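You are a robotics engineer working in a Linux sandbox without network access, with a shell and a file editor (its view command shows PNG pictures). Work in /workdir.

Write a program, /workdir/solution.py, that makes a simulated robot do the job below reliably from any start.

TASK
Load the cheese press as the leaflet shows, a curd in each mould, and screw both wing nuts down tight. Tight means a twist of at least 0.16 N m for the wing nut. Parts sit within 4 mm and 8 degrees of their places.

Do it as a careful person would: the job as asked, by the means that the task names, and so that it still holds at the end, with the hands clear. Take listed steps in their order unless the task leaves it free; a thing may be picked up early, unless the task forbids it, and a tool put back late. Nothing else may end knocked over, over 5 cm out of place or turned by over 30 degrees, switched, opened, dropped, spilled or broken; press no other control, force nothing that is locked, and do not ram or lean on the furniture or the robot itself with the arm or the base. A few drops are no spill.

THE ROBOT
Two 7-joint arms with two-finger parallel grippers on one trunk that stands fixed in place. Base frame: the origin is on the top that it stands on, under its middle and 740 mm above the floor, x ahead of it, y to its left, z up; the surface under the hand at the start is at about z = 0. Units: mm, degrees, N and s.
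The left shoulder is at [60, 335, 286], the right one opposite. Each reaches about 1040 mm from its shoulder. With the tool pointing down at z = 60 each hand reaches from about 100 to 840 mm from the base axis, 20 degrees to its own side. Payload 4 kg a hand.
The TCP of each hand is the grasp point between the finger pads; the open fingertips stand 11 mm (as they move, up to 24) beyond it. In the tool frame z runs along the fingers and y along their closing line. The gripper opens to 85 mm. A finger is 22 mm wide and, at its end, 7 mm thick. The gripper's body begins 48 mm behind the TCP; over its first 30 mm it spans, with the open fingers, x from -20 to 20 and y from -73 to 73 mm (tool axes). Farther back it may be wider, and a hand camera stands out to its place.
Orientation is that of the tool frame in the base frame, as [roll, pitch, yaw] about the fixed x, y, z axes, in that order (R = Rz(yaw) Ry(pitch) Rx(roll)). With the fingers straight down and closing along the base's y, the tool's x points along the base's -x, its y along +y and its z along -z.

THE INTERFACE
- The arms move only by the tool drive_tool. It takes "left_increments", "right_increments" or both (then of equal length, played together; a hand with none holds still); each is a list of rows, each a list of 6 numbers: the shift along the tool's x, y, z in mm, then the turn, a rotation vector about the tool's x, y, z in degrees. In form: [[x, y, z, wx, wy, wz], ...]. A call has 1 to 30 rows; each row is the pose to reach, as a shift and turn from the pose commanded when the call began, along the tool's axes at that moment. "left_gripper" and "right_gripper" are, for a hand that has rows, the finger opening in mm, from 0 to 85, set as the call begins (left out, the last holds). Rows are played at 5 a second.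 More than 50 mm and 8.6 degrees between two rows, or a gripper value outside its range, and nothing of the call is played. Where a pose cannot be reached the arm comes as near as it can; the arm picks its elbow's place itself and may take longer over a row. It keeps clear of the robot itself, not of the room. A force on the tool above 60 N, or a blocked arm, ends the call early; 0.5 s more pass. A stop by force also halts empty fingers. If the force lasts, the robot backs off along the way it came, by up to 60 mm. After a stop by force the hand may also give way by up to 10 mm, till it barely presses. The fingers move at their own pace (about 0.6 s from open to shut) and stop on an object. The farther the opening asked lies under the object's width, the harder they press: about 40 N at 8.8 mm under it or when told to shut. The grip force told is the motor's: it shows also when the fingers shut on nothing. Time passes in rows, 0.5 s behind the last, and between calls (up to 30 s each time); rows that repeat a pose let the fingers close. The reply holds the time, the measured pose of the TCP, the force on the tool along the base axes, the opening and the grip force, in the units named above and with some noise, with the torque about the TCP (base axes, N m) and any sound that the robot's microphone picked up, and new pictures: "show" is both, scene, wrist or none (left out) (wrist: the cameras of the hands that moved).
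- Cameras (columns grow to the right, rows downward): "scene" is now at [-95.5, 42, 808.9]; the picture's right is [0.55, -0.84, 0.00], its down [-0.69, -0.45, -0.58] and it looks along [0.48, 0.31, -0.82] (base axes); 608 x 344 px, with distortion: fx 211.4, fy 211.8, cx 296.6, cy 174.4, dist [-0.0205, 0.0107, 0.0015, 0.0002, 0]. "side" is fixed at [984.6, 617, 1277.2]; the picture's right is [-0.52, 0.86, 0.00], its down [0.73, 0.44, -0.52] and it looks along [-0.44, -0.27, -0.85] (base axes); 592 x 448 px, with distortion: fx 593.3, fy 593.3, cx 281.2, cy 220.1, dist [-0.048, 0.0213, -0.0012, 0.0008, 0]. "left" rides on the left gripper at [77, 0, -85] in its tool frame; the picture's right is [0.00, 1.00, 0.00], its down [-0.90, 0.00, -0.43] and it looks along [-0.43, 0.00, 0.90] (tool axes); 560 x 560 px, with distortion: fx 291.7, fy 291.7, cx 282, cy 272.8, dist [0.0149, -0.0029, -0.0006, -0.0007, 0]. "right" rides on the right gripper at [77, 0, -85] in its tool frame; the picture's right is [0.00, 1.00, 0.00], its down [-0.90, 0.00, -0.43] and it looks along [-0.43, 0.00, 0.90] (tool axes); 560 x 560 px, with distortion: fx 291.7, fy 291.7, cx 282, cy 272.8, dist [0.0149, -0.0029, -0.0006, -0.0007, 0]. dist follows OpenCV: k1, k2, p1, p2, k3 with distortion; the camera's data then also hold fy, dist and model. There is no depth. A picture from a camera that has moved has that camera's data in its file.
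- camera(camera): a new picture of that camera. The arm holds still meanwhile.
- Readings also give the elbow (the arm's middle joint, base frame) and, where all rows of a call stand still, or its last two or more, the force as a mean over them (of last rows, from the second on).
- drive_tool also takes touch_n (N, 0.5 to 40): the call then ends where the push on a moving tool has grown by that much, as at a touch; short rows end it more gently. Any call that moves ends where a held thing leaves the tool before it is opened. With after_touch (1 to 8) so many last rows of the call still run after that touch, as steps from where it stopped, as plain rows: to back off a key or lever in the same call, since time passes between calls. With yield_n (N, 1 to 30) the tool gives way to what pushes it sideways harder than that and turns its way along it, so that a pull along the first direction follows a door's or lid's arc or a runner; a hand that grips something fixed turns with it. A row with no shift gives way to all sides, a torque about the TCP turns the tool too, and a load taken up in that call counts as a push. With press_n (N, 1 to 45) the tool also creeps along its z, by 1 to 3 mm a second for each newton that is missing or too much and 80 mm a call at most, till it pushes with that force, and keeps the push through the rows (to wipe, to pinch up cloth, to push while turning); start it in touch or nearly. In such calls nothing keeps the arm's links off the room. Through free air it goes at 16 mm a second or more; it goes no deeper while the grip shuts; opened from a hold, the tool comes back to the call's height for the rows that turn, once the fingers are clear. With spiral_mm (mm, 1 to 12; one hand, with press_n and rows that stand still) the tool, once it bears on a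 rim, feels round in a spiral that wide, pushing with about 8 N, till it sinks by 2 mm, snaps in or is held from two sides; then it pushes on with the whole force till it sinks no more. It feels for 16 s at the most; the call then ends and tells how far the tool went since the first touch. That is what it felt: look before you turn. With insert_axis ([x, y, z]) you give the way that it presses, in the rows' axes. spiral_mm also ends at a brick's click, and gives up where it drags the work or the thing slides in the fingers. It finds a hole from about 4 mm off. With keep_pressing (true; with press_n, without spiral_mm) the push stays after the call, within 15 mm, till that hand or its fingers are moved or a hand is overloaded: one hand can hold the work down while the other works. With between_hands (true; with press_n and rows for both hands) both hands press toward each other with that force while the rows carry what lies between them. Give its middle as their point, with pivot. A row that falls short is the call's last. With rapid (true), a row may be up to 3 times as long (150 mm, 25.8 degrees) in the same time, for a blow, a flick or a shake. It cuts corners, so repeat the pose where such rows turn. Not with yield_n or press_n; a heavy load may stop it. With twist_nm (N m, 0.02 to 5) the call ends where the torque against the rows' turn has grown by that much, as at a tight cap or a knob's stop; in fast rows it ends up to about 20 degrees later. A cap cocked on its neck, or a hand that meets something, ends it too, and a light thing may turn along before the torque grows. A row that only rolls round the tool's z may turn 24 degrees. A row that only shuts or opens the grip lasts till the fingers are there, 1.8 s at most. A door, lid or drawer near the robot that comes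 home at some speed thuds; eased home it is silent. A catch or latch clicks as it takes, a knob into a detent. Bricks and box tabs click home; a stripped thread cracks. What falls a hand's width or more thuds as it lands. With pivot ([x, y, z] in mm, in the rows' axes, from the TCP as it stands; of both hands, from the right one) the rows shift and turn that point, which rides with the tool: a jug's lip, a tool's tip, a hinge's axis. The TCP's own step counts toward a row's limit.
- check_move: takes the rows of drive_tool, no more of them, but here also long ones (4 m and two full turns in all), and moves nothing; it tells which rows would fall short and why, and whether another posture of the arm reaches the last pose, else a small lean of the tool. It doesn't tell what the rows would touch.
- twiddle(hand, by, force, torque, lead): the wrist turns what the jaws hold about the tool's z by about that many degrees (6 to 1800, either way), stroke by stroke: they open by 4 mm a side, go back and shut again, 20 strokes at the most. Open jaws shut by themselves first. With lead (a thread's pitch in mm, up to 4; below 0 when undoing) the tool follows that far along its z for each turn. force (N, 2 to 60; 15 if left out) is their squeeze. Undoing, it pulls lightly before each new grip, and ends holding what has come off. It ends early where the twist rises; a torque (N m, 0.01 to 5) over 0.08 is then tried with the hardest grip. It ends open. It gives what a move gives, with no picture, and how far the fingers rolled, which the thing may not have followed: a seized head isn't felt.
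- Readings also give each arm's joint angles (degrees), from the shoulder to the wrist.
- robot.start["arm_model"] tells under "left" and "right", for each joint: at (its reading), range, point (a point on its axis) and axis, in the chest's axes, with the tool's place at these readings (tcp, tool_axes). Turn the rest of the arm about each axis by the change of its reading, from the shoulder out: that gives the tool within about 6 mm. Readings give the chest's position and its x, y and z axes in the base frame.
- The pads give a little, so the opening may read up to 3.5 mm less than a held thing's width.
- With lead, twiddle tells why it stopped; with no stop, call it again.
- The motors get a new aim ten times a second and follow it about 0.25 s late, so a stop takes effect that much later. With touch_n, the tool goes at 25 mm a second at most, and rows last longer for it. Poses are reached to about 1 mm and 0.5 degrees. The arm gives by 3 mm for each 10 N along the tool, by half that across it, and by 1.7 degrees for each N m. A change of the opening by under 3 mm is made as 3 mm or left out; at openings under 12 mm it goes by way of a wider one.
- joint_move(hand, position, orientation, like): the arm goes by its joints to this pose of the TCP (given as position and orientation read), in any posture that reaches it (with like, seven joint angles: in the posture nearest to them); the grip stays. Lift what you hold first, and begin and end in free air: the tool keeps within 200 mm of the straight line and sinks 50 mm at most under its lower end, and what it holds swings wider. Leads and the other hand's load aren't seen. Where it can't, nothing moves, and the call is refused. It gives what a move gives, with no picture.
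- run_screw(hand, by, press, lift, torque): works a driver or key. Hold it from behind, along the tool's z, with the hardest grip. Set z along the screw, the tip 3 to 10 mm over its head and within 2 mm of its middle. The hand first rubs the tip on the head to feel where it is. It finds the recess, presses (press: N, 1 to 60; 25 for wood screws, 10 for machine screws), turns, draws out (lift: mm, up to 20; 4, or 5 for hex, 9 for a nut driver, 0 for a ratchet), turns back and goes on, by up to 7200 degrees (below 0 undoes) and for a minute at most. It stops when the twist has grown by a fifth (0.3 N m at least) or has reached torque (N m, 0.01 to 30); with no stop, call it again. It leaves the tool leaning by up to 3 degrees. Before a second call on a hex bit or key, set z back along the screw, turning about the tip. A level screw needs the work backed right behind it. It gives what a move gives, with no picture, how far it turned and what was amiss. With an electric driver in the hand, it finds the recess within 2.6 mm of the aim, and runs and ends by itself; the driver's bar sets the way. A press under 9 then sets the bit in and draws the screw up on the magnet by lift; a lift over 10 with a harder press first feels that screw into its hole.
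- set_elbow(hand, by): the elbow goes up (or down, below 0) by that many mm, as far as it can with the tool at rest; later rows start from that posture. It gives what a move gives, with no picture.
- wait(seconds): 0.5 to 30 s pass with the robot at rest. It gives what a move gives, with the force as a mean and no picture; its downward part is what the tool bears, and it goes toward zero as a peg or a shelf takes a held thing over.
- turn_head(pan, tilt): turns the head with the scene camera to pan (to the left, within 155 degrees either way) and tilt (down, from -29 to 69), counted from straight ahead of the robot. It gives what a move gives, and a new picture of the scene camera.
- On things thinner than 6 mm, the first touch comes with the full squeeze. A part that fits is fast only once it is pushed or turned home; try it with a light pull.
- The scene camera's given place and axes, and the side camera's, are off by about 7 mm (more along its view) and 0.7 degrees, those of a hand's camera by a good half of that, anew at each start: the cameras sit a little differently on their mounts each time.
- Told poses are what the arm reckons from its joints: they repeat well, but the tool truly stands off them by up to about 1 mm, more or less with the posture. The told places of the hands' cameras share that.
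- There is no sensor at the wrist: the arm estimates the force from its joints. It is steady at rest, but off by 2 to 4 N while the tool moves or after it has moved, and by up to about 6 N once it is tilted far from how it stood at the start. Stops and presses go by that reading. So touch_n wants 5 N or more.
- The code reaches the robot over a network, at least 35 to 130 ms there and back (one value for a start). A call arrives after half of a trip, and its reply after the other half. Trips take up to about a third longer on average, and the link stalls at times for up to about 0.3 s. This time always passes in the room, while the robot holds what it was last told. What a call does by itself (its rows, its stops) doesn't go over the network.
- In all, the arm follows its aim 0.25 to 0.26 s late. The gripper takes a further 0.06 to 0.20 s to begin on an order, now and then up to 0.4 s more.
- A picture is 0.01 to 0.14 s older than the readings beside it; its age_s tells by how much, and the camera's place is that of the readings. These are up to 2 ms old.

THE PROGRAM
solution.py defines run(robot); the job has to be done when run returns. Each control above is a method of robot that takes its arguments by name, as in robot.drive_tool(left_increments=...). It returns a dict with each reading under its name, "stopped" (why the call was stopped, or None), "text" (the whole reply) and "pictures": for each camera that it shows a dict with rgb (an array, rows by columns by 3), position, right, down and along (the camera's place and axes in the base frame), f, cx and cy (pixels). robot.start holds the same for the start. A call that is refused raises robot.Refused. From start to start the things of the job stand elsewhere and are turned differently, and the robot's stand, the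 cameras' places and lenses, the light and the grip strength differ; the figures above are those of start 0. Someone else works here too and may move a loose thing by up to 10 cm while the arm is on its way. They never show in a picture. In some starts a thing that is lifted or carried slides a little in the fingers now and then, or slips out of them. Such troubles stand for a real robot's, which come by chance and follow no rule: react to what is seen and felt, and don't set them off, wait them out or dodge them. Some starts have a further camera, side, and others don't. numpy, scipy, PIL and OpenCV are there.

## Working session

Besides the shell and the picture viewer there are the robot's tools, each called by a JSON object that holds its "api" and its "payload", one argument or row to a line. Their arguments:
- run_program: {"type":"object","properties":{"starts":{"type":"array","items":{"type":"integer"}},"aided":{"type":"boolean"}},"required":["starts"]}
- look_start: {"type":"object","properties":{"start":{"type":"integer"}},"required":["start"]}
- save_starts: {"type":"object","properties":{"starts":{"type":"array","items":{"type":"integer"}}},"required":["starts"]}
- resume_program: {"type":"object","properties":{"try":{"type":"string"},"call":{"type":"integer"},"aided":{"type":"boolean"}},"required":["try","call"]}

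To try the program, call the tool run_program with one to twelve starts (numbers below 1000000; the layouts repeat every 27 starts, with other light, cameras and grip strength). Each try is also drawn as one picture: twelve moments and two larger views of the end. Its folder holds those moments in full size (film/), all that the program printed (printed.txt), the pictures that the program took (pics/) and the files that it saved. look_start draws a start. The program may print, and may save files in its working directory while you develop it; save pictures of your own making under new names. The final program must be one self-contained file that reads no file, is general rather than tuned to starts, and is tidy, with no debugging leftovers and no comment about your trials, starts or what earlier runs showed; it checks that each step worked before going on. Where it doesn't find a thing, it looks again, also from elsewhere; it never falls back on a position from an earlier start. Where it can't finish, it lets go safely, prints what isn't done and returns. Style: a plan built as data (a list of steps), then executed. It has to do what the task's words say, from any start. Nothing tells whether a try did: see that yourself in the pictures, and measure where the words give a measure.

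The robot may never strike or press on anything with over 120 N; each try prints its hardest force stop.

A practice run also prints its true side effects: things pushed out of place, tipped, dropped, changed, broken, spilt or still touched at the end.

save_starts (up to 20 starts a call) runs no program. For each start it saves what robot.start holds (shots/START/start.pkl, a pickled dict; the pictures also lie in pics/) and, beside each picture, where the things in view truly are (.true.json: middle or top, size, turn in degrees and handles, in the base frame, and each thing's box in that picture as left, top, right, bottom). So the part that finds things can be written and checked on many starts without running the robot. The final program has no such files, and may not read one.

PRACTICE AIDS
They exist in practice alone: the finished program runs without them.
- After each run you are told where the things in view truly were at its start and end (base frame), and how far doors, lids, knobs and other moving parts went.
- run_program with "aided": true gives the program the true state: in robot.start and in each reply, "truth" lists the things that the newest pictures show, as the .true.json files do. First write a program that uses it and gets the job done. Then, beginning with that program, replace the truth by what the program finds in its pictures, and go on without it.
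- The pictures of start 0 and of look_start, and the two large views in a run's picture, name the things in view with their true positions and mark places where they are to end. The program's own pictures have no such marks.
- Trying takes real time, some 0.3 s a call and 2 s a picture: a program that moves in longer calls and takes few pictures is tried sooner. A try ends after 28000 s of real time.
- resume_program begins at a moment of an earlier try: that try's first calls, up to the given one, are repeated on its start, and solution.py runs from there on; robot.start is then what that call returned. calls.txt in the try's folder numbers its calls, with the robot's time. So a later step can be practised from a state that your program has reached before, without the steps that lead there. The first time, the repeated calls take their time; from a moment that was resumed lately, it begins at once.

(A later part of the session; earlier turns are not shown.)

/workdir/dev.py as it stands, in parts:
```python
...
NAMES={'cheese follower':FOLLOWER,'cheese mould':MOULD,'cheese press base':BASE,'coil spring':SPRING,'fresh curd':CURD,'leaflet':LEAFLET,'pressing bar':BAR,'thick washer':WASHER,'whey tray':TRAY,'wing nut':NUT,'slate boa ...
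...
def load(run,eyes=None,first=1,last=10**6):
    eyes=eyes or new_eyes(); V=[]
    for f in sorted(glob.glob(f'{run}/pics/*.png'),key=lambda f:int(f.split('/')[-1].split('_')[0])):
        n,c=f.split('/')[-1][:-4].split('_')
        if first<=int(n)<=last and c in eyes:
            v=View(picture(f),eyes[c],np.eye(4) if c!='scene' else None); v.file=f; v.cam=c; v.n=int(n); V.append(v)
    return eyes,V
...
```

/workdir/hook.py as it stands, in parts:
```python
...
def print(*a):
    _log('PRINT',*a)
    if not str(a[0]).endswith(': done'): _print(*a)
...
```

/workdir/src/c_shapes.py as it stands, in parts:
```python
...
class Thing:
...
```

View /workdir/runs/021_start7/film.png

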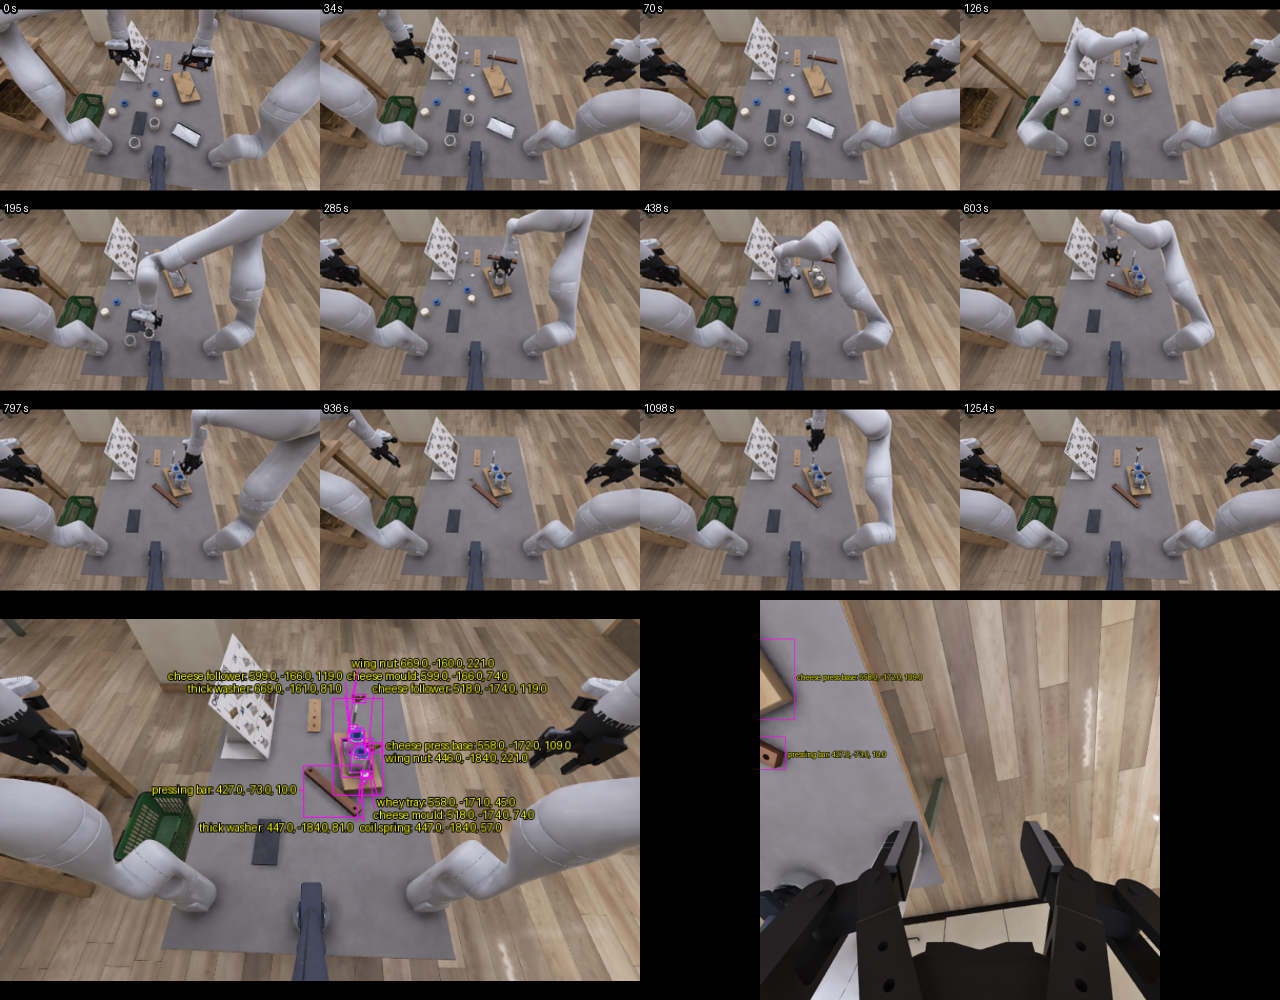

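```bash
cd /workdir && cat > sl.py <<'E'
from dev import *
import pickle
KINDS={k.name:k for k in NAMES.values()}
for run in sys.argv[1:]:
    print('==',run)
    S_=pickle.load(open(f'runs/{run}/states.pkl','rb')); line=''
    for x in S_:
        if not x['held']: continue
        k=KINDS[x['held'][0]]; th=Thing(k,x['tool']@x['held'][1])
        c=[t for t in x['truth'] if NAMES[t['name']] is k]
        if x['by'][0]=='pick':
            if line: print(line)
            line=f"p{x['pic']} {k.name[-6:]} "
        if not c: line+=' none'; continue
        t=min(c,key=lambda t:np.linalg.norm(th.middle-t['centre']))
        d=x['tool'][:3,:3].T@(t['centre']-th.middle)
        line+=' | %.1f %.1f %.1f t%d/%d'%(*d,t['tilt'],th.tilt)
    print(line)
E
python sl.py 021_start1 021_start3 021_start4 021_start7 | cut -c1-170
```

```text
== 021_start1
p27 y tray  | -0.3 -0.3 -0.5 t0/0
p33 y tray  | 0.3 -0.0 -0.5 t0/0 | 0.3 0.3 -0.1 t1/0 | 0.9 -0.2 -0.3 t0/0 | 0.7 0.4 -0.2 t0/0
p40 mould  | -0.4 0.2 0.5 t0/0 | -0.2 0.4 0.1 t0/0 | -0.7 0.4 0.8 t0/0 | -0.1 0.6 0.8 t0/0
p47 mould  | 0.3 0.3 -0.2 t0/0 | -0.0 0.4 -0.2 t0/0 | -0.6 0.5 -0.4 t0/0 | -0.1 -0.2 0.2 t0/0
p54 curd  | 1.2 -0.1 -0.2 t0/0 | 1.1 0.1 -0.8 t0/0 | 1.2 -0.1 -0.3 t0/0 | 0.2 -0.1 -0.0 t0/0
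p61 curd  | -0.7 0.3 1.4 t0/0 | -0.8 0.1 1.6 t0/0 | -0.9 0.6 1.2 t0/0 | -0.8 0.1 0.7 t0/0
p68 llower  | 1.1 0.3 0.0 t0/0 | 0.8 -0.2 -0.4 t0/0 | 1.2 0.2 -0.7 t0/0 | 1.3 -0.2 -0.2 t0/0
p75 llower  | 0.3 0.3 0.1 t0/0 | 0.2 -0.6 0.5 t0/0 | 0.1 -0.1 0.6 t0/0 | 0.0 -0.5 -0.2 t0/0
p82 ng bar  | 1.0 0.3 4.1 t0/0 | 1.4 -0.2 4.2 t1/0 | 1.8 -0.2 4.1 t1/0 | 2.1 -0.2 3.9 t1/0 | 1.6 -0.2 3.3 t1/0 | 1.5 -0.0 2.9 t0/0 | 2.1 -0.0 1.1 t3/0
p92 spring  | -2.1 -0.0 0.2 t0/0 | -1.9 0.2 0.7 t0/0 | -2.5 -0.3 0.2 t0/0 | -2.3 0.3 0.4 t0/0
p99 spring  | -0.4 -0.2 0.2 t90/90 | -1.1 0.2 -1.0 t3/0 | -0.8 -0.9 -1.5 t3/0 | -0.5 -0.7 -1.6 t2/0
p106 washer  | 0.9 0.6 0.0 t0/0 | 0.5 -0.0 0.0 t0/0 | 0.5 -0.4 -0.4 t0/0 | 0.6 0.5 0.1 t1/0
p113 washer  | 0.0 0.5 -0.3 t0/0 | -0.0 0.6 0.1 t0/0 | 0.1 0.2 -0.1 t0/0 | -0.1 -0.4 0.2 t0/0 | -0.1 0.5 -0.1 t1/0 | -0.4 0.4 0.0 t1/0 | -0.0 0.2 -0.6 t1/0 | 0.0 -0.2 -1.
p127 ng nut  | -0.9 0.4 -0.1 t90/90 | -0.0 0.1 -0.1 t90/89
p131 ng nut  | 0.1 -0.1 -0.7 t90/89 | -0.5 -0.4 -0.5 t1/0
p135 ng nut  | 0.4 0.1 -0.7 t0/0 | 0.3 -0.0 -1.1 t0/0 | -0.0 -0.1 -1.1 t0/0 | 1.2 0.7 -1.5 t0/0
p142 ng nut  | -0.4 0.6 -0.3 t90/89 | -0.3 -0.2 0.3 t90/90
p146 ng nut  | -0.8 -0.4 -0.2 t90/90 | -1.4 0.0 -0.3 t1/0
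p150 ng nut  | -0.1 -0.5 0.4 t0/0 | -0.3 -0.2 0.3 t0/0 | -0.5 -0.2 0.6 t0/0 | -1.1 0.6 -0.1 t0/0
== 021_start3
p46 y tray  | -0.2 0.6 0.1 t0/0 | -0.6 0.3 0.1 t1/0 | 0.1 0.6 0.9 t1/0 | 0.2 0.8 0.6 t0/0
p53 mould  | -0.5 0.4 0.6 t0/0 | -1.2 0.0 0.7 t1/0 | -0.4 0.7 0.2 t0/0 | -0.1 -0.1 0.6 t0/0
p60 mould  | -0.1 -0.3 0.0 t0/0 | -0.0 -0.3 0.0 t0/0 | 0.3 0.1 0.4 t0/0 | -0.0 -0.1 0.3 t0/0
p67 curd  | 0.3 0.3 0.8 t0/0 | 0.4 -0.1 1.0 t0/0 | 0.4 0.2 0.5 t0/0 | 0.4 -0.2 0.8 t0/0
p74 curd  | 1.0 -0.6 0.4 t0/0 | 0.1 -0.8 0.8 t0/0 | 0.9 -1.0 -0.4 t0/0 | 0.3 -0.6 0.6 t1/0
p81 llower  | -0.3 0.4 0.3 t0/0 | -0.4 -0.1 0.2 t0/0 | -0.5 -0.4 0.4 t0/0 | 0.1 0.3 0.2 t0/0
p88 llower  | -0.8 0.0 -0.4 t0/0 | -0.0 -0.5 -0.5 t0/0 | -0.3 -0.4 -0.9 t0/0 | -0.6 -0.4 -0.1 t0/0
p97 ng bar  | -6.0 -0.2 6.1 t0/1 | -6.4 -0.4 5.9 t1/0 | -5.7 -0.6 5.3 t0/0 | -6.4 -0.4 4.8 t0/0 | -6.1 0.4 5.3 t0/0 | -5.6 0.1 4.9 t0/0 | -5.6 0.0 5.3 t0/0 | -6.4 -0.0 5.
p111 ng bar  | -0.3 -0.2 0.4 t0/0 | -0.6 0.3 0.6 t0/0 | -0.4 -0.1 0.2 t0/0 | -0.8 0.5 0.1 t1/0 | -0.6 -0.5 -0.0 t0/0
p119 spring  | -0.8 0.6 -0.1 t0/0 | -1.5 0.7 0.5 t0/0 | -0.9 0.8 -0.6 t0/0 | -1.0 1.1 0.4 t0/0
p126 spring  | -0.9 0.3 0.4 t0/0 | -0.9 -0.0 0.7 t0/0 | -0.5 -0.0 0.1 t0/0 | -0.7 -0.3 -0.1 t0/0
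p133 washer  | 0.7 0.0 -0.6 t0/0 | 0.6 -0.4 -1.4 t0/0 | 0.9 -0.3 -1.2 t0/0 | 0.6 -0.0 -0.4 t1/0
p140 washer  | 0.9 0.1 -0.8 t0/0 | 1.0 0.4 -1.0 t0/0 | 0.6 0.0 -1.0 t0/0 | 0.5 0.3 -0.7 t0/0
p147 ng nut  | 0.3 -0.4 -0.2 t90/89
== 021_start4
p22 y tray  | 0.2 0.5 -0.3 t0/0 | -0.2 0.8 10.2 t3/0 | 0.3 1.0 9.5 t3/0 | -0.4 0.9 10.8 t4/0 | -0.0 1.5 10.9 t4/0 | 0.3 0.8 10.7 t5/0 | 0.4 1.4 10.9 t5/0 | 0.3 1.1 8.7 t3
p35 y tray  | -0.1 0.8 0.1 t0/0
p41 y tray  | 0.6 0.2 0.4 t0/0 | 0.7 -0.4 0.7 t0/0 | 0.6 0.1 0.8 t1/0 | 0.6 -0.6 0.8 t1/0 | 0.8 -0.5 0.4 t0/0
p49 mould  | 0.8 -0.4 -0.1 t0/0 | 2.0 -0.2 -0.3 t1/0 | 1.6 0.2 -0.1 t1/0 | 1.5 -0.6 0.1 t1/0
p60 mould  | 0.6 -0.0 1.0 t0/0 | 1.4 -0.0 0.3 t0/0 | 0.4 -0.0 0.5 t0/0 | 0.2 0.0 0.7 t0/0
p67 curd  | -0.4 -0.2 1.0 t0/0 | -0.7 0.1 2.4 t0/0 | -0.6 0.2 1.9 t0/0 | -0.8 -0.8 1.6 t0/0
p74 curd  | 0.6 -0.7 1.2 t0/0
p80 curd  | 1.4 0.7 0.7 t0/0 | 1.0 0.4 1.0 t1/0 | 0.8 0.6 1.4 t1/0 | 1.2 0.0 1.4 t1/0
p87 llower  | 1.0 0.8 0.6 t0/0 | 1.3 -0.1 0.8 t0/0 | 1.1 0.5 0.7 t0/0 | 0.9 -0.1 1.2 t0/0
p94 llower  | 1.1 0.4 0.1 t0/0 | 0.9 0.7 0.4 t0/0 | 0.8 0.7 0.3 t0/0 | 0.6 0.1 0.3 t0/0
p101 ng bar  | -0.5 0.4 0.3 t0/0 | -0.5 0.4 0.2 t0/0 | -0.3 -0.5 0.4 t0/0 | -1.1 -0.4 -0.1 t0/0
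p108 spring  | -1.0 -0.1 -0.0 t0/0 | -1.1 0.0 -0.0 t0/0 | -1.3 0.1 0.1 t0/0 | -0.8 0.2 0.1 t0/0
p115 spring  | -1.1 0.3 0.4 t1/0 | -0.6 -0.1 -0.1 t1/0 | -0.3 0.2 0.4 t1/0 | -0.8 0.3 0.5 t1/0
p122 washer  | 2.1 -0.0 0.2 t19/18 | 0.8 -0.2 -0.1 t1/0 | 1.6 -0.5 -0.1 t1/0 | 1.0 0.3 -0.0 t8/0 | 1.0 0.8 -0.2 t11/0 | 0.9 0.5 -1.3 t23/0 | 0.9 -0.2 -0.6 t19/0
p132 washer  | 0.4 -0.1 0.1 t0/0 | 0.2 0.1 0.5 t0/0 | 0.1 0.3 0.7 t0/0 | -0.4 -0.2 0.0 t2/0
p139 ng nut  | 1.2 0.1 -0.4 t90/90 | 1.0 0.1 -0.2 t90/89
p143 ng nut  | 0.0 -0.0 -0.6 t90/90 | 0.3 -0.0 -0.5 t1/0
p147 ng nut  | -1.3 0.3 0.1 t0/0 | -1.3 0.0 0.7 t1/0 | -1.1 0.1 1.5 t0/0 | -0.8 -0.9 1.3 t0/0
p154 ng nut  | -0.5 -0.1 0.7 t91/90 | -0.1 0.1 0.8 t90/89
p158 ng nut  | -0.1 -0.3 -0.8 t90/89 | 0.1 -0.5 -0.1 t1/0
p162 ng nut  | -0.9 0.7 0.0 t0/0 | -1.0 -0.3 2.1 t0/0 | -0.4 0.3 2.5 t0/0 | -1.1 -0.9 1.5 t0/0
== 021_start7
p20 y tray  | 0.4 0.1 -0.3 t0/0 | -0.1 -0.2 0.3 t1/0 | 0.6 0.1 0.6 t1/0 | 0.4 -0.5 0.5 t0/0
p32 mould  | 0.9 -0.6 0.5 t1/0 | 1.1 -0.7 -0.0 t1/0 | 1.2 -0.4 0.2 t1/0 | 0.9 -1.0 -0.2 t0/0
p39 mould  | 0.3 0.0 0.2 t0/0 | 1.0 0.3 8.5 t0/0 | 1.4 0.3 7.6 t0/0 | 1.7 0.4 8.1 t0/0 | 1.2 0.1 7.9 t0/0 | 1.7 0.1 7.6 t1/0 | 0.7 0.3 7.9 t0/0 | 1.5 -0.1 7.8 t0/0 | 1.1 
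p52 mould  | -0.3 0.4 -0.2 t0/0 | -0.6 -0.1 -0.4 t0/0 | -1.0 0.2 -0.1 t0/0 | -0.1 -0.5 -0.5 t0/0
p59 curd  | -0.0 -0.3 0.3 t0/0 | 0.4 -0.7 0.7 t0/0 | 0.7 -0.4 0.6 t0/0 | 0.2 -1.0 0.4 t1/0
p68 curd  | -2.1 -0.2 0.6 t0/0 | -1.5 -0.4 0.6 t0/0 | -1.4 -0.6 1.1 t0/0 | -1.1 -0.4 0.5 t0/0
p75 llower  | 1.4 -0.0 0.5 t0/0 | 1.2 0.6 0.1 t0/0 | 1.3 0.2 0.5 t0/0 | 0.9 0.6 0.7 t0/0
p82 llower  | -0.3 -0.0 -0.1 t0/0 | -0.6 0.1 0.4 t0/0 | -0.2 -1.0 0.3 t0/0 | -0.2 -0.3 -0.3 t0/0
p89 ng bar  | 0.5 -0.2 1.8 t0/0 | -3.9 -0.3 -19.2 t44/0 | -3.7 -0.6 -19.2 t44/0 | -3.8 -0.2 -20.4 t46/0 | -4.2 0.2 -20.3 t46/0
p97 spring  | -1.8 -0.3 0.1 t1/0 | -1.5 -0.8 0.2 t1/0 | -1.5 -0.6 -0.2 t1/0 | -1.9 -0.6 0.1 t1/0
p104 spring  | -0.9 -0.7 -0.6 t1/0 | -1.0 -0.0 -0.7 t1/0 | -0.9 -0.4 -1.0 t1/0 | -1.4 -0.5 -0.1 t1/0
p111 washer  | -0.3 -0.0 0.2 t0/0 | 0.1 0.5 1.2 t0/0 | -1.0 0.1 0.7 t0/0 | -1.0 0.6 0.5 t0/0
p118 washer  | -0.1 -0.1 0.0 t0/0 | 0.4 -0.4 -0.0 t0/0 | 0.6 -0.4 0.2 t0/0 | 0.3 0.4 -0.2 t2/0
p125 ng nut  | -0.4 0.2 -0.0 t90/89 | -0.1 0.6 0.9 t2/0
p129 ng nut  | -0.6 0.2 -0.4 t0/0 | 0.4 -0.6 0.7 t1/0 | 0.8 -0.7 -0.6 t1/0 | 0.2 0.6 -0.4 t0/0
p136 ng nut  | -3.1 6.2 2.2 t90/89 | -2.6 6.4 1.9 t90/89
p144 ng nut  | 0.3 -0.3 -0.9 t90/90 | 1.6 1.0 0.3 t1/0
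p149 ng nut  | -0.1 -0.5 0.5 t0/0 | 0.9 -0.1 0.6 t0/0 | 1.2 -0.7 0.3 t0/0 | 1.0 1.1 -0.2 t0/0
```

```bash
cd /workdir && tail -14 runs/021_start3/log.txt | cut -c1-260; tail -12 runs/021_start3/calls.txt | cut -c1-250; grep -h -A1 -E "===== (tray|second mould)" runs/021_start4/log.txt runs/021_start7/log.txt | grep plan | cut -c1-200; grep -h "left the tool" runs/02*/log.txt | cut -c1-150 | head -20
```

```text
[565 p144 786s]  verify 0.87 [0.4 1.  0. ] err [-0.3  0.6 -0. ] ttilt 0
[565 p144 786s] PRINT second washer: done
[565 p144 786s] ===== first wing nut
[565 p144 786s] plan left [248.1 -71.6   9.6] tilt 90 hl [168.5 -35. ] [ 225.  -206.    25.1] hl [-165.   55.] 8.43
[568 p145 796s]  refine wing nut 0.86 [ 0.4 -0.2  0. ] tilt 90.00 err [ 0.4  0.1 -0.4] ttilt 90 dyaw -0.6
[570 p146 798s]  refine wing nut 0.84 [-0.5  0.  -0. ] tilt 90.00 err [-0.1  0.2 -0.4] ttilt 90 dyaw -0.1
[575 p146 803s]  lower 0.00 F [-1.2, 0.5, -0.3]
[581 p147 809s]  picked w 48.00 F 32.30 strain 51.30
[583 p147 812s]   stop stopped in row 15 (left hand): the arm was blocked (upper arm on somet z [58.8, 350.0]
[583 p147 812s] PRINT first wing nut: stopped in row 15 (left hand): the arm was blocked (upper arm on something outside); the commanded pose is now the measured one
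[585 p147 813s]   stop stopped in row 3 (left hand): the arm was blocked (upper arm on someth z [67.9, 349.9]
[587 p147 814s]   stop stopped in row 3 (left hand): the arm was blocked (upper arm on someth z [68.3, 349.9]
[591 p147 831s] PRINT Stopped: stopped in row 3 (left hand): the arm was blocked (upper arm on something outside); the commanded pose is now the measured one. Not done: first wing nut, second wing nut.
[591 p147 831s] END cpu 78.74
580 807.5 s camera
581 808.7 s drive_tool
582 808.7 s check_move
583 812.1 s drive_tool
584 812.2 s check_move
585 813.3 s drive_tool
586 813.4 s check_move
587 814.5 s drive_tool
588 815.8 s drive_tool
589 822.4 s drive_tool
590 826.7 s drive_tool
591 830.9 s joint_move
[45 p19 80s] plan left [283.  456.9  10. ] tilt 0 hl [81.1  0. ] final hl [79.2 -0. ] 2.35
[141 p32 200s] plan left [539.7 479.7  10. ] tilt 0 hl [150.   0.] final hl [79.1  0. ] 0.75
[243 p53 322s] plan left [428.3 430.5  35. ] tilt 0 hl [-24.7  -0. ] final hl [-83.6   0. ] 0.65
[261 p57 353s] plan left [427.3 441.2  34.5] tilt 0 hl [12.8 -0.2] final hl [-49.6   0. ] 0.62
[40 p17 70s] plan left [ 184.1 -160.1   10. ] tilt 0 hl [-116.   -0.] final hl [15.6  0. ] 0.63
[126 p36 220s] plan right [ 87.6 144.3  35. ] tilt 0 hl [  0.1 -12. ] final hl [-31.6 -12. ] 1.52
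[214 p49 314s] plan right [240.  -29.9  35. ] tilt 0 hl [  0. -12.] final hl [-36.9 -12. ] 0.60
[684 p113 962s]   stop stopped in row 3 (right hand): the held thing left the tool; the comma z [349.8, 240.1]
[826 p124 1223s]   stop stopped in row 3 (right hand): the held thing left the tool; the comma z [349.9, 239.8]
[838 p124 1249s]   stop stopped in row 4 (right hand): the held thing left the tool; the comma z [349.9, 241.9]
[840 p124 1252s]   stop stopped in row 3 (right hand): the held thing left the tool; the comma z [349.9, 242.1]
[731 p121 1118s]   stop stopped in row 3 (left hand): the held thing left the tool; the comman z [239.6, 350.5]
[881 p132 1402s]   stop stopped in row 3 (left hand): the held thing left the tool; the comman z [239.5, 349.8]
[71 p27 141s]   stop stopped in row 16 (right hand): the held thing left the tool; the comm z [350.0, 113.3]
[71 p27 141s] PRINT tray: stopped in row 16 (right hand): the held thing left the tool; the commanded pose is now the measured one
[684 p139 1022s]   stop stopped in row 3 (right hand): the held thing left the tool; the comma z [349.9, 239.6]
[839 p154 1304s]   stop stopped in row 3 (right hand): the held thing left the tool; the comma z [350.3, 240.2]
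[855 p154 1337s]   stop stopped in row 3 (right hand): the held thing left the tool; the comma z [350.3, 241.8]
[159 p35 223s]   stop stopped in row 4 (left hand): the held thing left the tool; the comman z [113.7, 349.7]
[159 p35 223s] PRINT tray: stopped in row 4 (left hand): the held thing left the tool; the commanded pose is now the measured one
[340 p74 446s]   stop stopped in row 8 (right hand): the held thing left the tool; the comma z [351.0, 120.7]
[340 p74 446s] PRINT second curd: stopped in row 8 (right hand): the held thing left the tool; the commanded pose is now the measured one
[784 p151 1118s]   stop stopped in row 3 (right hand): the held thing left the tool; the comma z [349.5, 239.5]
[936 p166 1393s]   stop stopped in row 4 (right hand): the held thing left the tool; the comma z [349.9, 238.3]
[937 p166 1394s]   stop stopped in row 4 (right hand): the held thing left the tool; the comma z [349.9, 237.9]
[939 p166 1397s]   stop stopped in row 3 (right hand): the held thing left the tool; the comma z [349.9, 238.1]
[957 p166 1434s]   stop stopped in row 3 (right hand): the held thing left the tool; the comma z [349.9, 240.6]
```

View /workdir/runs/021_start3/film.png

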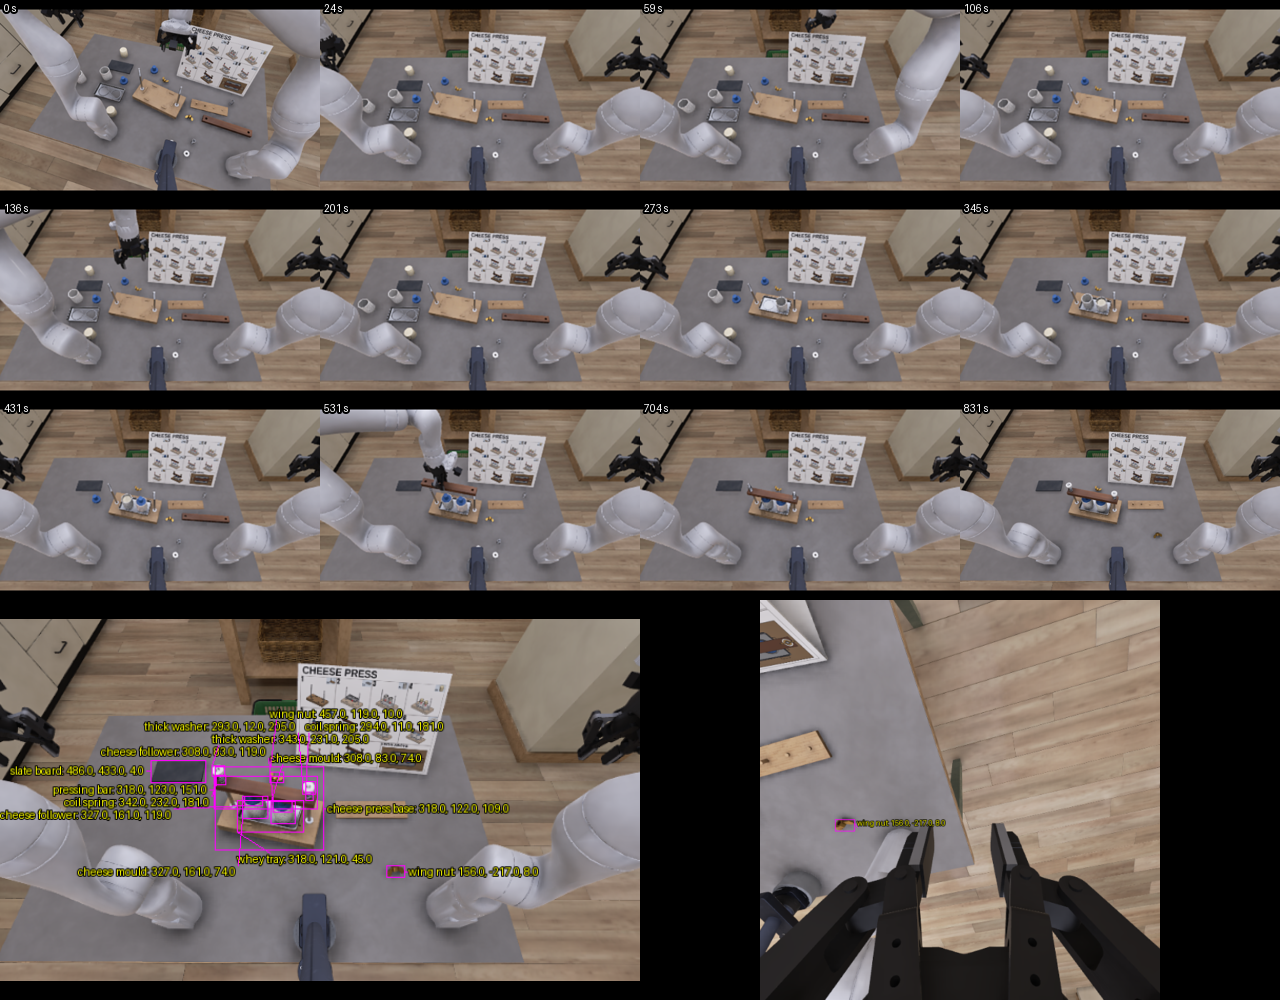

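```bash
cd /workdir && awk '/===== bar/,/picked/' runs/021_start3/log.txt | cut -c1-170 | head -12;  awk '/===== bar/,/picked/' runs/021_start1/log.txt | cut -c1-170 | head -12; cat > bs.py <<'E'
import pickle,sys,numpy as np
for run in sys.argv[1:]:
    print('==',run); last=None
    for x in pickle.load(open(f'runs/{run}/states.pkl','rb')):
        for t in x['truth']:
            if t['name']=='cheese press base':
                c=np.r_[t['centre'][:2],t['yaw']]
                if last is not None and np.abs(c-last).max()>1.1: print(x['call'],x['pic'],x['step'],x['by'],c-last)
                if last is None or np.abs(c-last).max()>1.1: last=c
E
python bs.py 021_start1 021_start4 021_start7 021_start3 020_start2 020_start10; awk '/thread True/,/first wing nut: done/' runs/021_start4/log.txt | cut -c1-150 | head -48
```

```text
[303 p92 461s] ===== bar
[303 p92 461s] plan left [ 253.2 -271.5    9.3] tilt 1 hl [-94.7  -0.1] final hl [-102.7    0. ] 0.62
[307 p93 468s]  refine pressing bar 0.81 [0.3 0.6 4.5] tilt 3.52 err [-0.4  1.2  3.8] ttilt 0 dyaw 0.3
[309 p94 469s]  refine pressing bar 0.81 [-0.8 -6.4  0.5] tilt 0.44 err [-0.8 -4.9  5.2] ttilt 0 dyaw 0.3
[309 p94 469s] PRINT bar: it lies otherwise than was thought
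[309 p94 469s] ===== bar
[309 p94 469s] plan left [ 253.3 -276.4   16. ] tilt 1 hl [-94.7   0.8] final hl [-102.7   -0. ] 0.59
[313 p95 471s]  refine pressing bar 0.77 [-0.2 -1.9  2. ] tilt 0.33 err [-0.9 -6.3  8. ] ttilt 0 dyaw 0.3
[315 p96 473s]  refine pressing bar 0.82 [ 0.1  0.2 -2.6] tilt 0.20 err [-0.7 -6.1  5.8] ttilt 0 dyaw 0.3
[320 p96 478s]  lower 0.00 F [1.3, -0.4, 0.1]
[326 p97 485s]  picked w 36.00 F 28.50 strain 25.90
[402 p107 558s] ===== bar
[295 p79 450s] ===== bar
[295 p79 450s] plan left [ 225.9 -404.8    9.3] tilt 2 hl [-98.7  12.2] final hl [-98.5  12. ] 0.93
[302 p80 475s]  refine pressing bar 0.82 [0.2 1.4 2.3] tilt 1.49 err [0.  0.6 1.6] ttilt 0 dyaw 0.3
[304 p81 476s]  refine pressing bar 0.83 [-0.3 -0.9  0.7] tilt 2.12 err [0.2 1.3 3.3] ttilt 0 dyaw 0.2
[309 p81 482s]  lower 0.00 F [1.5, -0.3, -0.9]
[315 p82 487s]  picked w 36.10 F 36.40 strain 21.25
== 021_start1
== 021_start4
== 021_start7
== 021_start3
== 020_start2
== 020_start10
691 114 second wing nut ['pick', 'advance', 'carry_out'] [ 2.  1. -3.]
[720 p149 993s]  thread True [263.  -56.7 242.8] [2.3, -0.4, 1.9]
[721 p150 993s]  hold 0.70 d [0. 0. 0.] rot [0. 0. 0.] w 18.90 err [-1.  -0.6  1.3] ttilt 0 dyaw -0.2
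[724 p151 996s]  verify 0.72 [ 0.2 -0.5  0. ] err [-1.4  0.1  1. ] ttilt 0 dyaw 0.0
[729 p151 1006s]  roll 83.45 Tz 0.07 w 25.20 q7 -73.50 [0.5, 0.3, 0.6]
[735 p151 1017s]  roll 208.00 Tz 0.15 w 25.20 q7 -63.10 [0.3, 1.3, 0.9]
[741 p151 1028s]  roll 208.00 Tz 0.07 w 25.50 q7 -60.10 [-0.9, 0.5, 1.1]
[747 p151 1041s]  roll 208.00 Tz 0.09 w 25.50 q7 -60.90 [-2.2, 1.3, 0.2]
[753 p151 1052s]  roll 208.00 Tz 0.08 w 25.50 q7 -62.50 [1.6, -0.3, 1.0]
[759 p151 1064s]  roll 208.00 Tz 0.19 w 24.80 q7 -60.80 [-0.4, -0.4, 0.5]
[765 p151 1077s]  roll 208.00 Tz 0.01 w 24.80 q7 -78.90 [-0.8, -0.5, -0.6]
[771 p151 1091s]  roll 208.00 Tz 0.04 w 25.20 q7 -82.20 [-1.2, 0.0, 0.0]
[777 p151 1105s]  roll 208.00 Tz 0.08 w 25.20 q7 -85.00 [-1.2, 0.2, 0.5]
[782 p151 1116s]   stop stopped in row 15 (right hand): the torque grew by the amount asked; t z [349.5, 239.5]
[782 p151 1116s]  roll 208.00 Tz 0.23 w 23.30 q7 -14.60 [0.6, 0.5, 1.5]
[783 p151 1117s]   rest [262.8 -54.9 239.5] [0.2, 0.8, 0.8]
[783 p151 1117s]  roll 2.50 Tz 0.69 w 24.10 q7 -15.70 [0.2, 0.8, 0.8]
[784 p151 1118s]   stop stopped in row 3 (right hand): the held thing left the tool; the comma z [349.5, 239.5]
[786 p151 1121s] PRINT first wing nut: done
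[872 p164 1265s]  thread True [306.1 163.9 243. ] [-0.5, -3.9, 3.4]
[873 p165 1265s]  hold 0.69 d [0. 0. 0.] rot [0. 0. 0.] w 19.20 err [-0.9 -1.1  1.5] ttilt 0 dyaw -0.7
[876 p166 1268s]  verify 0.71 [ 0.6 -1.3 -0. ] err [-1.8 -0.8  1. ] ttilt 0 dyaw 0.1
[882 p166 1279s]  roll 84.49 Tz 0.16 w 25.20 q7 -71.10 [-0.4, -0.5, 1.3]
[888 p166 1290s]  roll 208.00 Tz -0.01 w 25.20 q7 -35.40 [0.4, 0.8, 0.4]
[894 p166 1301s]  roll 208.00 Tz 0.07 w 25.20 q7 -33.80 [0.1, 0.9, 0.7]
[900 p166 1312s]  roll 208.00 Tz -0.06 w 25.20 q7 -35.60 [0.2, 0.7, 0.1]
[906 p166 1322s]  roll 208.00 Tz 0.04 w 25.20 q7 -35.30 [0.3, 0.1, 0.4]
[912 p166 1334s]  roll 208.00 Tz 0.11 w 25.50 q7 -35.40 [0.0, 0.4, 1.2]
[918 p166 1348s]  roll 208.00 Tz 0.18 w 24.80 q7 -79.60 [-0.9, 1.1, 1.0]
[924 p166 1363s]  roll 208.00 Tz 0.11 w 25.20 q7 -85.50 [-0.9, 0.9, 0.7]
[930 p166 1379s]  roll 208.00 Tz 0.15 w 25.20 q7 -87.80 [0.1, 1.2, -0.3]
[935 p166 1391s]   stop stopped in row 17 (right hand): the torque grew by the amount asked; t z [349.9, 238.5]
[935 p166 1391s]  roll 208.00 Tz 0.34 w 24.40 q7 -16.90 [-0.6, 1.0, 0.7]
[936 p166 1393s]   stop stopped in row 4 (right hand): the held thing left the tool; the comma z [349.9, 238.3]
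[936 p166 1393s]   rest [306.3 164.4 238.3] [0.3, 1.8, 1.2]
[936 p166 1393s]  roll 2.50 Tz 0.34 w 26.60 q7 -19.30 [0.3, 1.8, 1.2]
[937 p166 1394s]   stop stopped in row 4 (right hand): the held thing left the tool; the comma z [349.9, 237.9]
[937 p166 1394s]   rest [306.2 164.4 237.9] [-0.8, 1.5, -0.2]
[937 p166 1394s]  roll 2.50 Tz 0.28 w 28.10 q7 -21.00 [-0.8, 1.5, -0.2]
[938 p166 1396s]   rest [306.1 164.5 238. ] [1.3, 1.0, 0.8]
[938 p166 1396s]  roll 2.50 Tz 1.21 w 27.80 q7 -21.00 [1.3, 1.0, 0.8]
[939 p166 1397s]   stop stopped in row 3 (right hand): the held thing left the tool; the comma z [349.9, 238.1]
[941 p166 1400s] PRINT second wing nut: done
[949 p166 1423s]  roll 10.00 Tz 0.06 w 62.50 q7 37.60 [-1.1, 0.4, 1.5]
[951 p166 1426s]   stop stopped in row 3 (right hand): the torque grew by the amount asked; th z [349.9, 240.7]
[951 p166 1426s]  roll 121.55 Tz 0.04 w 21.50 q7 14.90 [-5.1, 4.3, 0.4]
[952 p166 1427s]   rest [263.  -55.1 240.7] [-1.1, 1.4, 1.5]
[952 p166 1427s]  roll 2.50 Tz 0.09 w 24.80 q7 11.70 [-1.1, 1.4, 1.5]
[953 p166 1428s]   rest [262.8 -55.1 240.5] [-2.0, 1.0, 0.6]
```

```bash
cd /workdir && for r in 021_start4 021_start1; do awk '/second wing nut: done/,/END/' runs/$r/log.txt | grep -v rest | cut -c1-130 | head -30; done; grep -n "progress\|went\|moving" runs/021_start4/printed.txt | head
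```

```text
[941 p166 1400s] PRINT second wing nut: done
[949 p166 1423s]  roll 10.00 Tz 0.06 w 62.50 q7 37.60 [-1.1, 0.4, 1.5]
[951 p166 1426s]   stop stopped in row 3 (right hand): the torque grew by the amount asked; th z [349.9, 240.7]
[951 p166 1426s]  roll 121.55 Tz 0.04 w 21.50 q7 14.90 [-5.1, 4.3, 0.4]
[952 p166 1427s]  roll 2.50 Tz 0.09 w 24.80 q7 11.70 [-1.1, 1.4, 1.5]
[953 p166 1428s]  roll 2.50 Tz 0.08 w 24.80 q7 9.50 [-2.0, 1.0, 0.6]
[954 p166 1430s]  roll 2.50 Tz 0.15 w 25.20 q7 7.60 [-3.6, 0.4, 0.6]
[955 p166 1431s]  roll 2.50 Tz 0.22 w 26.30 q7 4.90 [-0.6, 3.1, -0.1]
[956 p166 1432s]  roll 2.50 Tz 0.76 w 27.40 q7 3.60 [0.1, 3.3, 0.2]
[957 p166 1434s]   stop stopped in row 3 (right hand): the held thing left the tool; the comma z [349.9, 240.6]
[961 p166 1444s] PRINT The press is loaded and both wing nuts are tight.
[961 p166 1444s] END cpu 63.69
[841 p154 1307s] PRINT second wing nut: done
[849 p154 1328s]  roll 10.00 Tz 0.03 w 62.30 q7 60.90 [0.8, 0.2, 0.2]
[851 p154 1331s]   stop stopped in row 3 (right hand): the torque grew by the amount asked; th z [350.3, 241.7]
[851 p154 1331s]  roll 129.03 Tz -0.02 w 25.10 q7 29.00 [1.1, 1.0, 0.9]
[852 p154 1333s]  roll 2.50 Tz -0.01 w 25.50 q7 26.10 [0.1, -0.2, 0.0]
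[853 p154 1334s]  roll 2.50 Tz 0.21 w 27.40 q7 24.00 [-0.8, 0.8, 1.7]
[854 p154 1336s]  roll 2.50 Tz 1.62 w 25.80 q7 24.00 [0.4, -2.9, 1.3]
[855 p154 1337s]   stop stopped in row 3 (right hand): the held thing left the tool; the comma z [350.3, 241.8]
[858 p154 1344s] PRINT The press is loaded and both wing nuts are tight.
[858 p154 1344s] END cpu 57.52
```

```bash
cd /workdir
cat > mv.py <<'E'
import pickle,sys,numpy as np
for run in sys.argv[1:]:
    print('==',run); known=[]
    for x in pickle.load(open(f'runs/{run}/states.pkl','rb')):
        for t in x['truth']:
            c=np.array(t['centre'],float)
            if c[2]>44 and t['name'] not in('leaflet','cheese press base'): continue
            if not any(n==t['name'] and np.linalg.norm(c-k)<4 for n,k in known):
                if x['step'] and np.linalg.norm(x['tool'][:2,3]-c[:2])>18: print(x['call'],x['pic'],x['step'],x['by'][0],t['name'],c,'tilt',t['tilt'],'from hand',np.linalg.norm(x['tool'][:2,3]-c[:2]).round(),'nearest known',min([np.linalg.norm(c-k).round() for n,k in known if n==t['name']],default=0))
                known.append((t['name'],c))
E
python mv.py 021_start1 021_start4 021_start7 021_start3 020_start2 020_start10 020_start0 | cut -c1-150; python -c "
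import pickle
x=pickle.load(open('runs/021_start4/states.pkl','rb'))[25]
print(x['truth'][:2])"
```

```text
== 021_start1
78 28 tray views_of whey tray [169. -71.  10.] tilt 0 from hand 73.0 nearest known 237.0
== 021_start4
136 32 tray check_hold whey tray [540. 481.  19.] tilt 4 from hand 43.0 nearest known 258.0
136 32 tray check_hold cheese mould [428. 441.  35.] tilt 0 from hand 154.0 nearest known 10.0
146 33 tray pick whey tray [540. 480.  10.] tilt 0 from hand 42.0 nearest known 9.0
347 75 second curd views_of fresh curd [330. 267.  27.] tilt 0 from hand 37.0 nearest known 64.0
== 021_start7
83 26 first mould pick cheese mould [156.  40.  35.] tilt 0 from hand 66.0 nearest known 63.0
88 27 first mould views_of cheese mould [129.  39.  35.] tilt 0 from hand 167.0 nearest known 27.0
418 95 first spring pick leaflet [789. 263. 133.] tilt 0 from hand 275.0 nearest known 0
445 101 first spring verify pressing bar [475. -45.  32.] tilt 12 from hand 148.0 nearest known 380.0
553 126 first wing nut check_hold pressing bar [429. -74.  10.] tilt 0 from hand 151.0 nearest known 59.0
== 021_start3
397 107 bar check_hold pressing bar [568. 216.  25.] tilt 0 from hand 24.0 nearest known 580.0
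405 108 bar pick pressing bar [569. 216.  10.] tilt 0 from hand 24.0 nearest known 15.0
== 020_start2
== 020_start10
301 64 bar pick pressing bar [ 230. -652.   10.] tilt 0 from hand 52.0 nearest known 54.0
== 020_start0
[{'name': 'cheese press base', 'centre': [285.0, 55.0, 109.0], 'size': [280.0, 140.0, 217.0], 'yaw': -101.0, 'tilt': 0, 'foot_top_z': [0.0, 217.0]}, {'name': 'whey tray', 'centre': [286.0, 55.0, 51.0], 'size': [170.0, 90.0, 20.0], 'yaw': 79.0, 'tilt': 5, 'foot_top_z': [36.0, 65.0]}]
```

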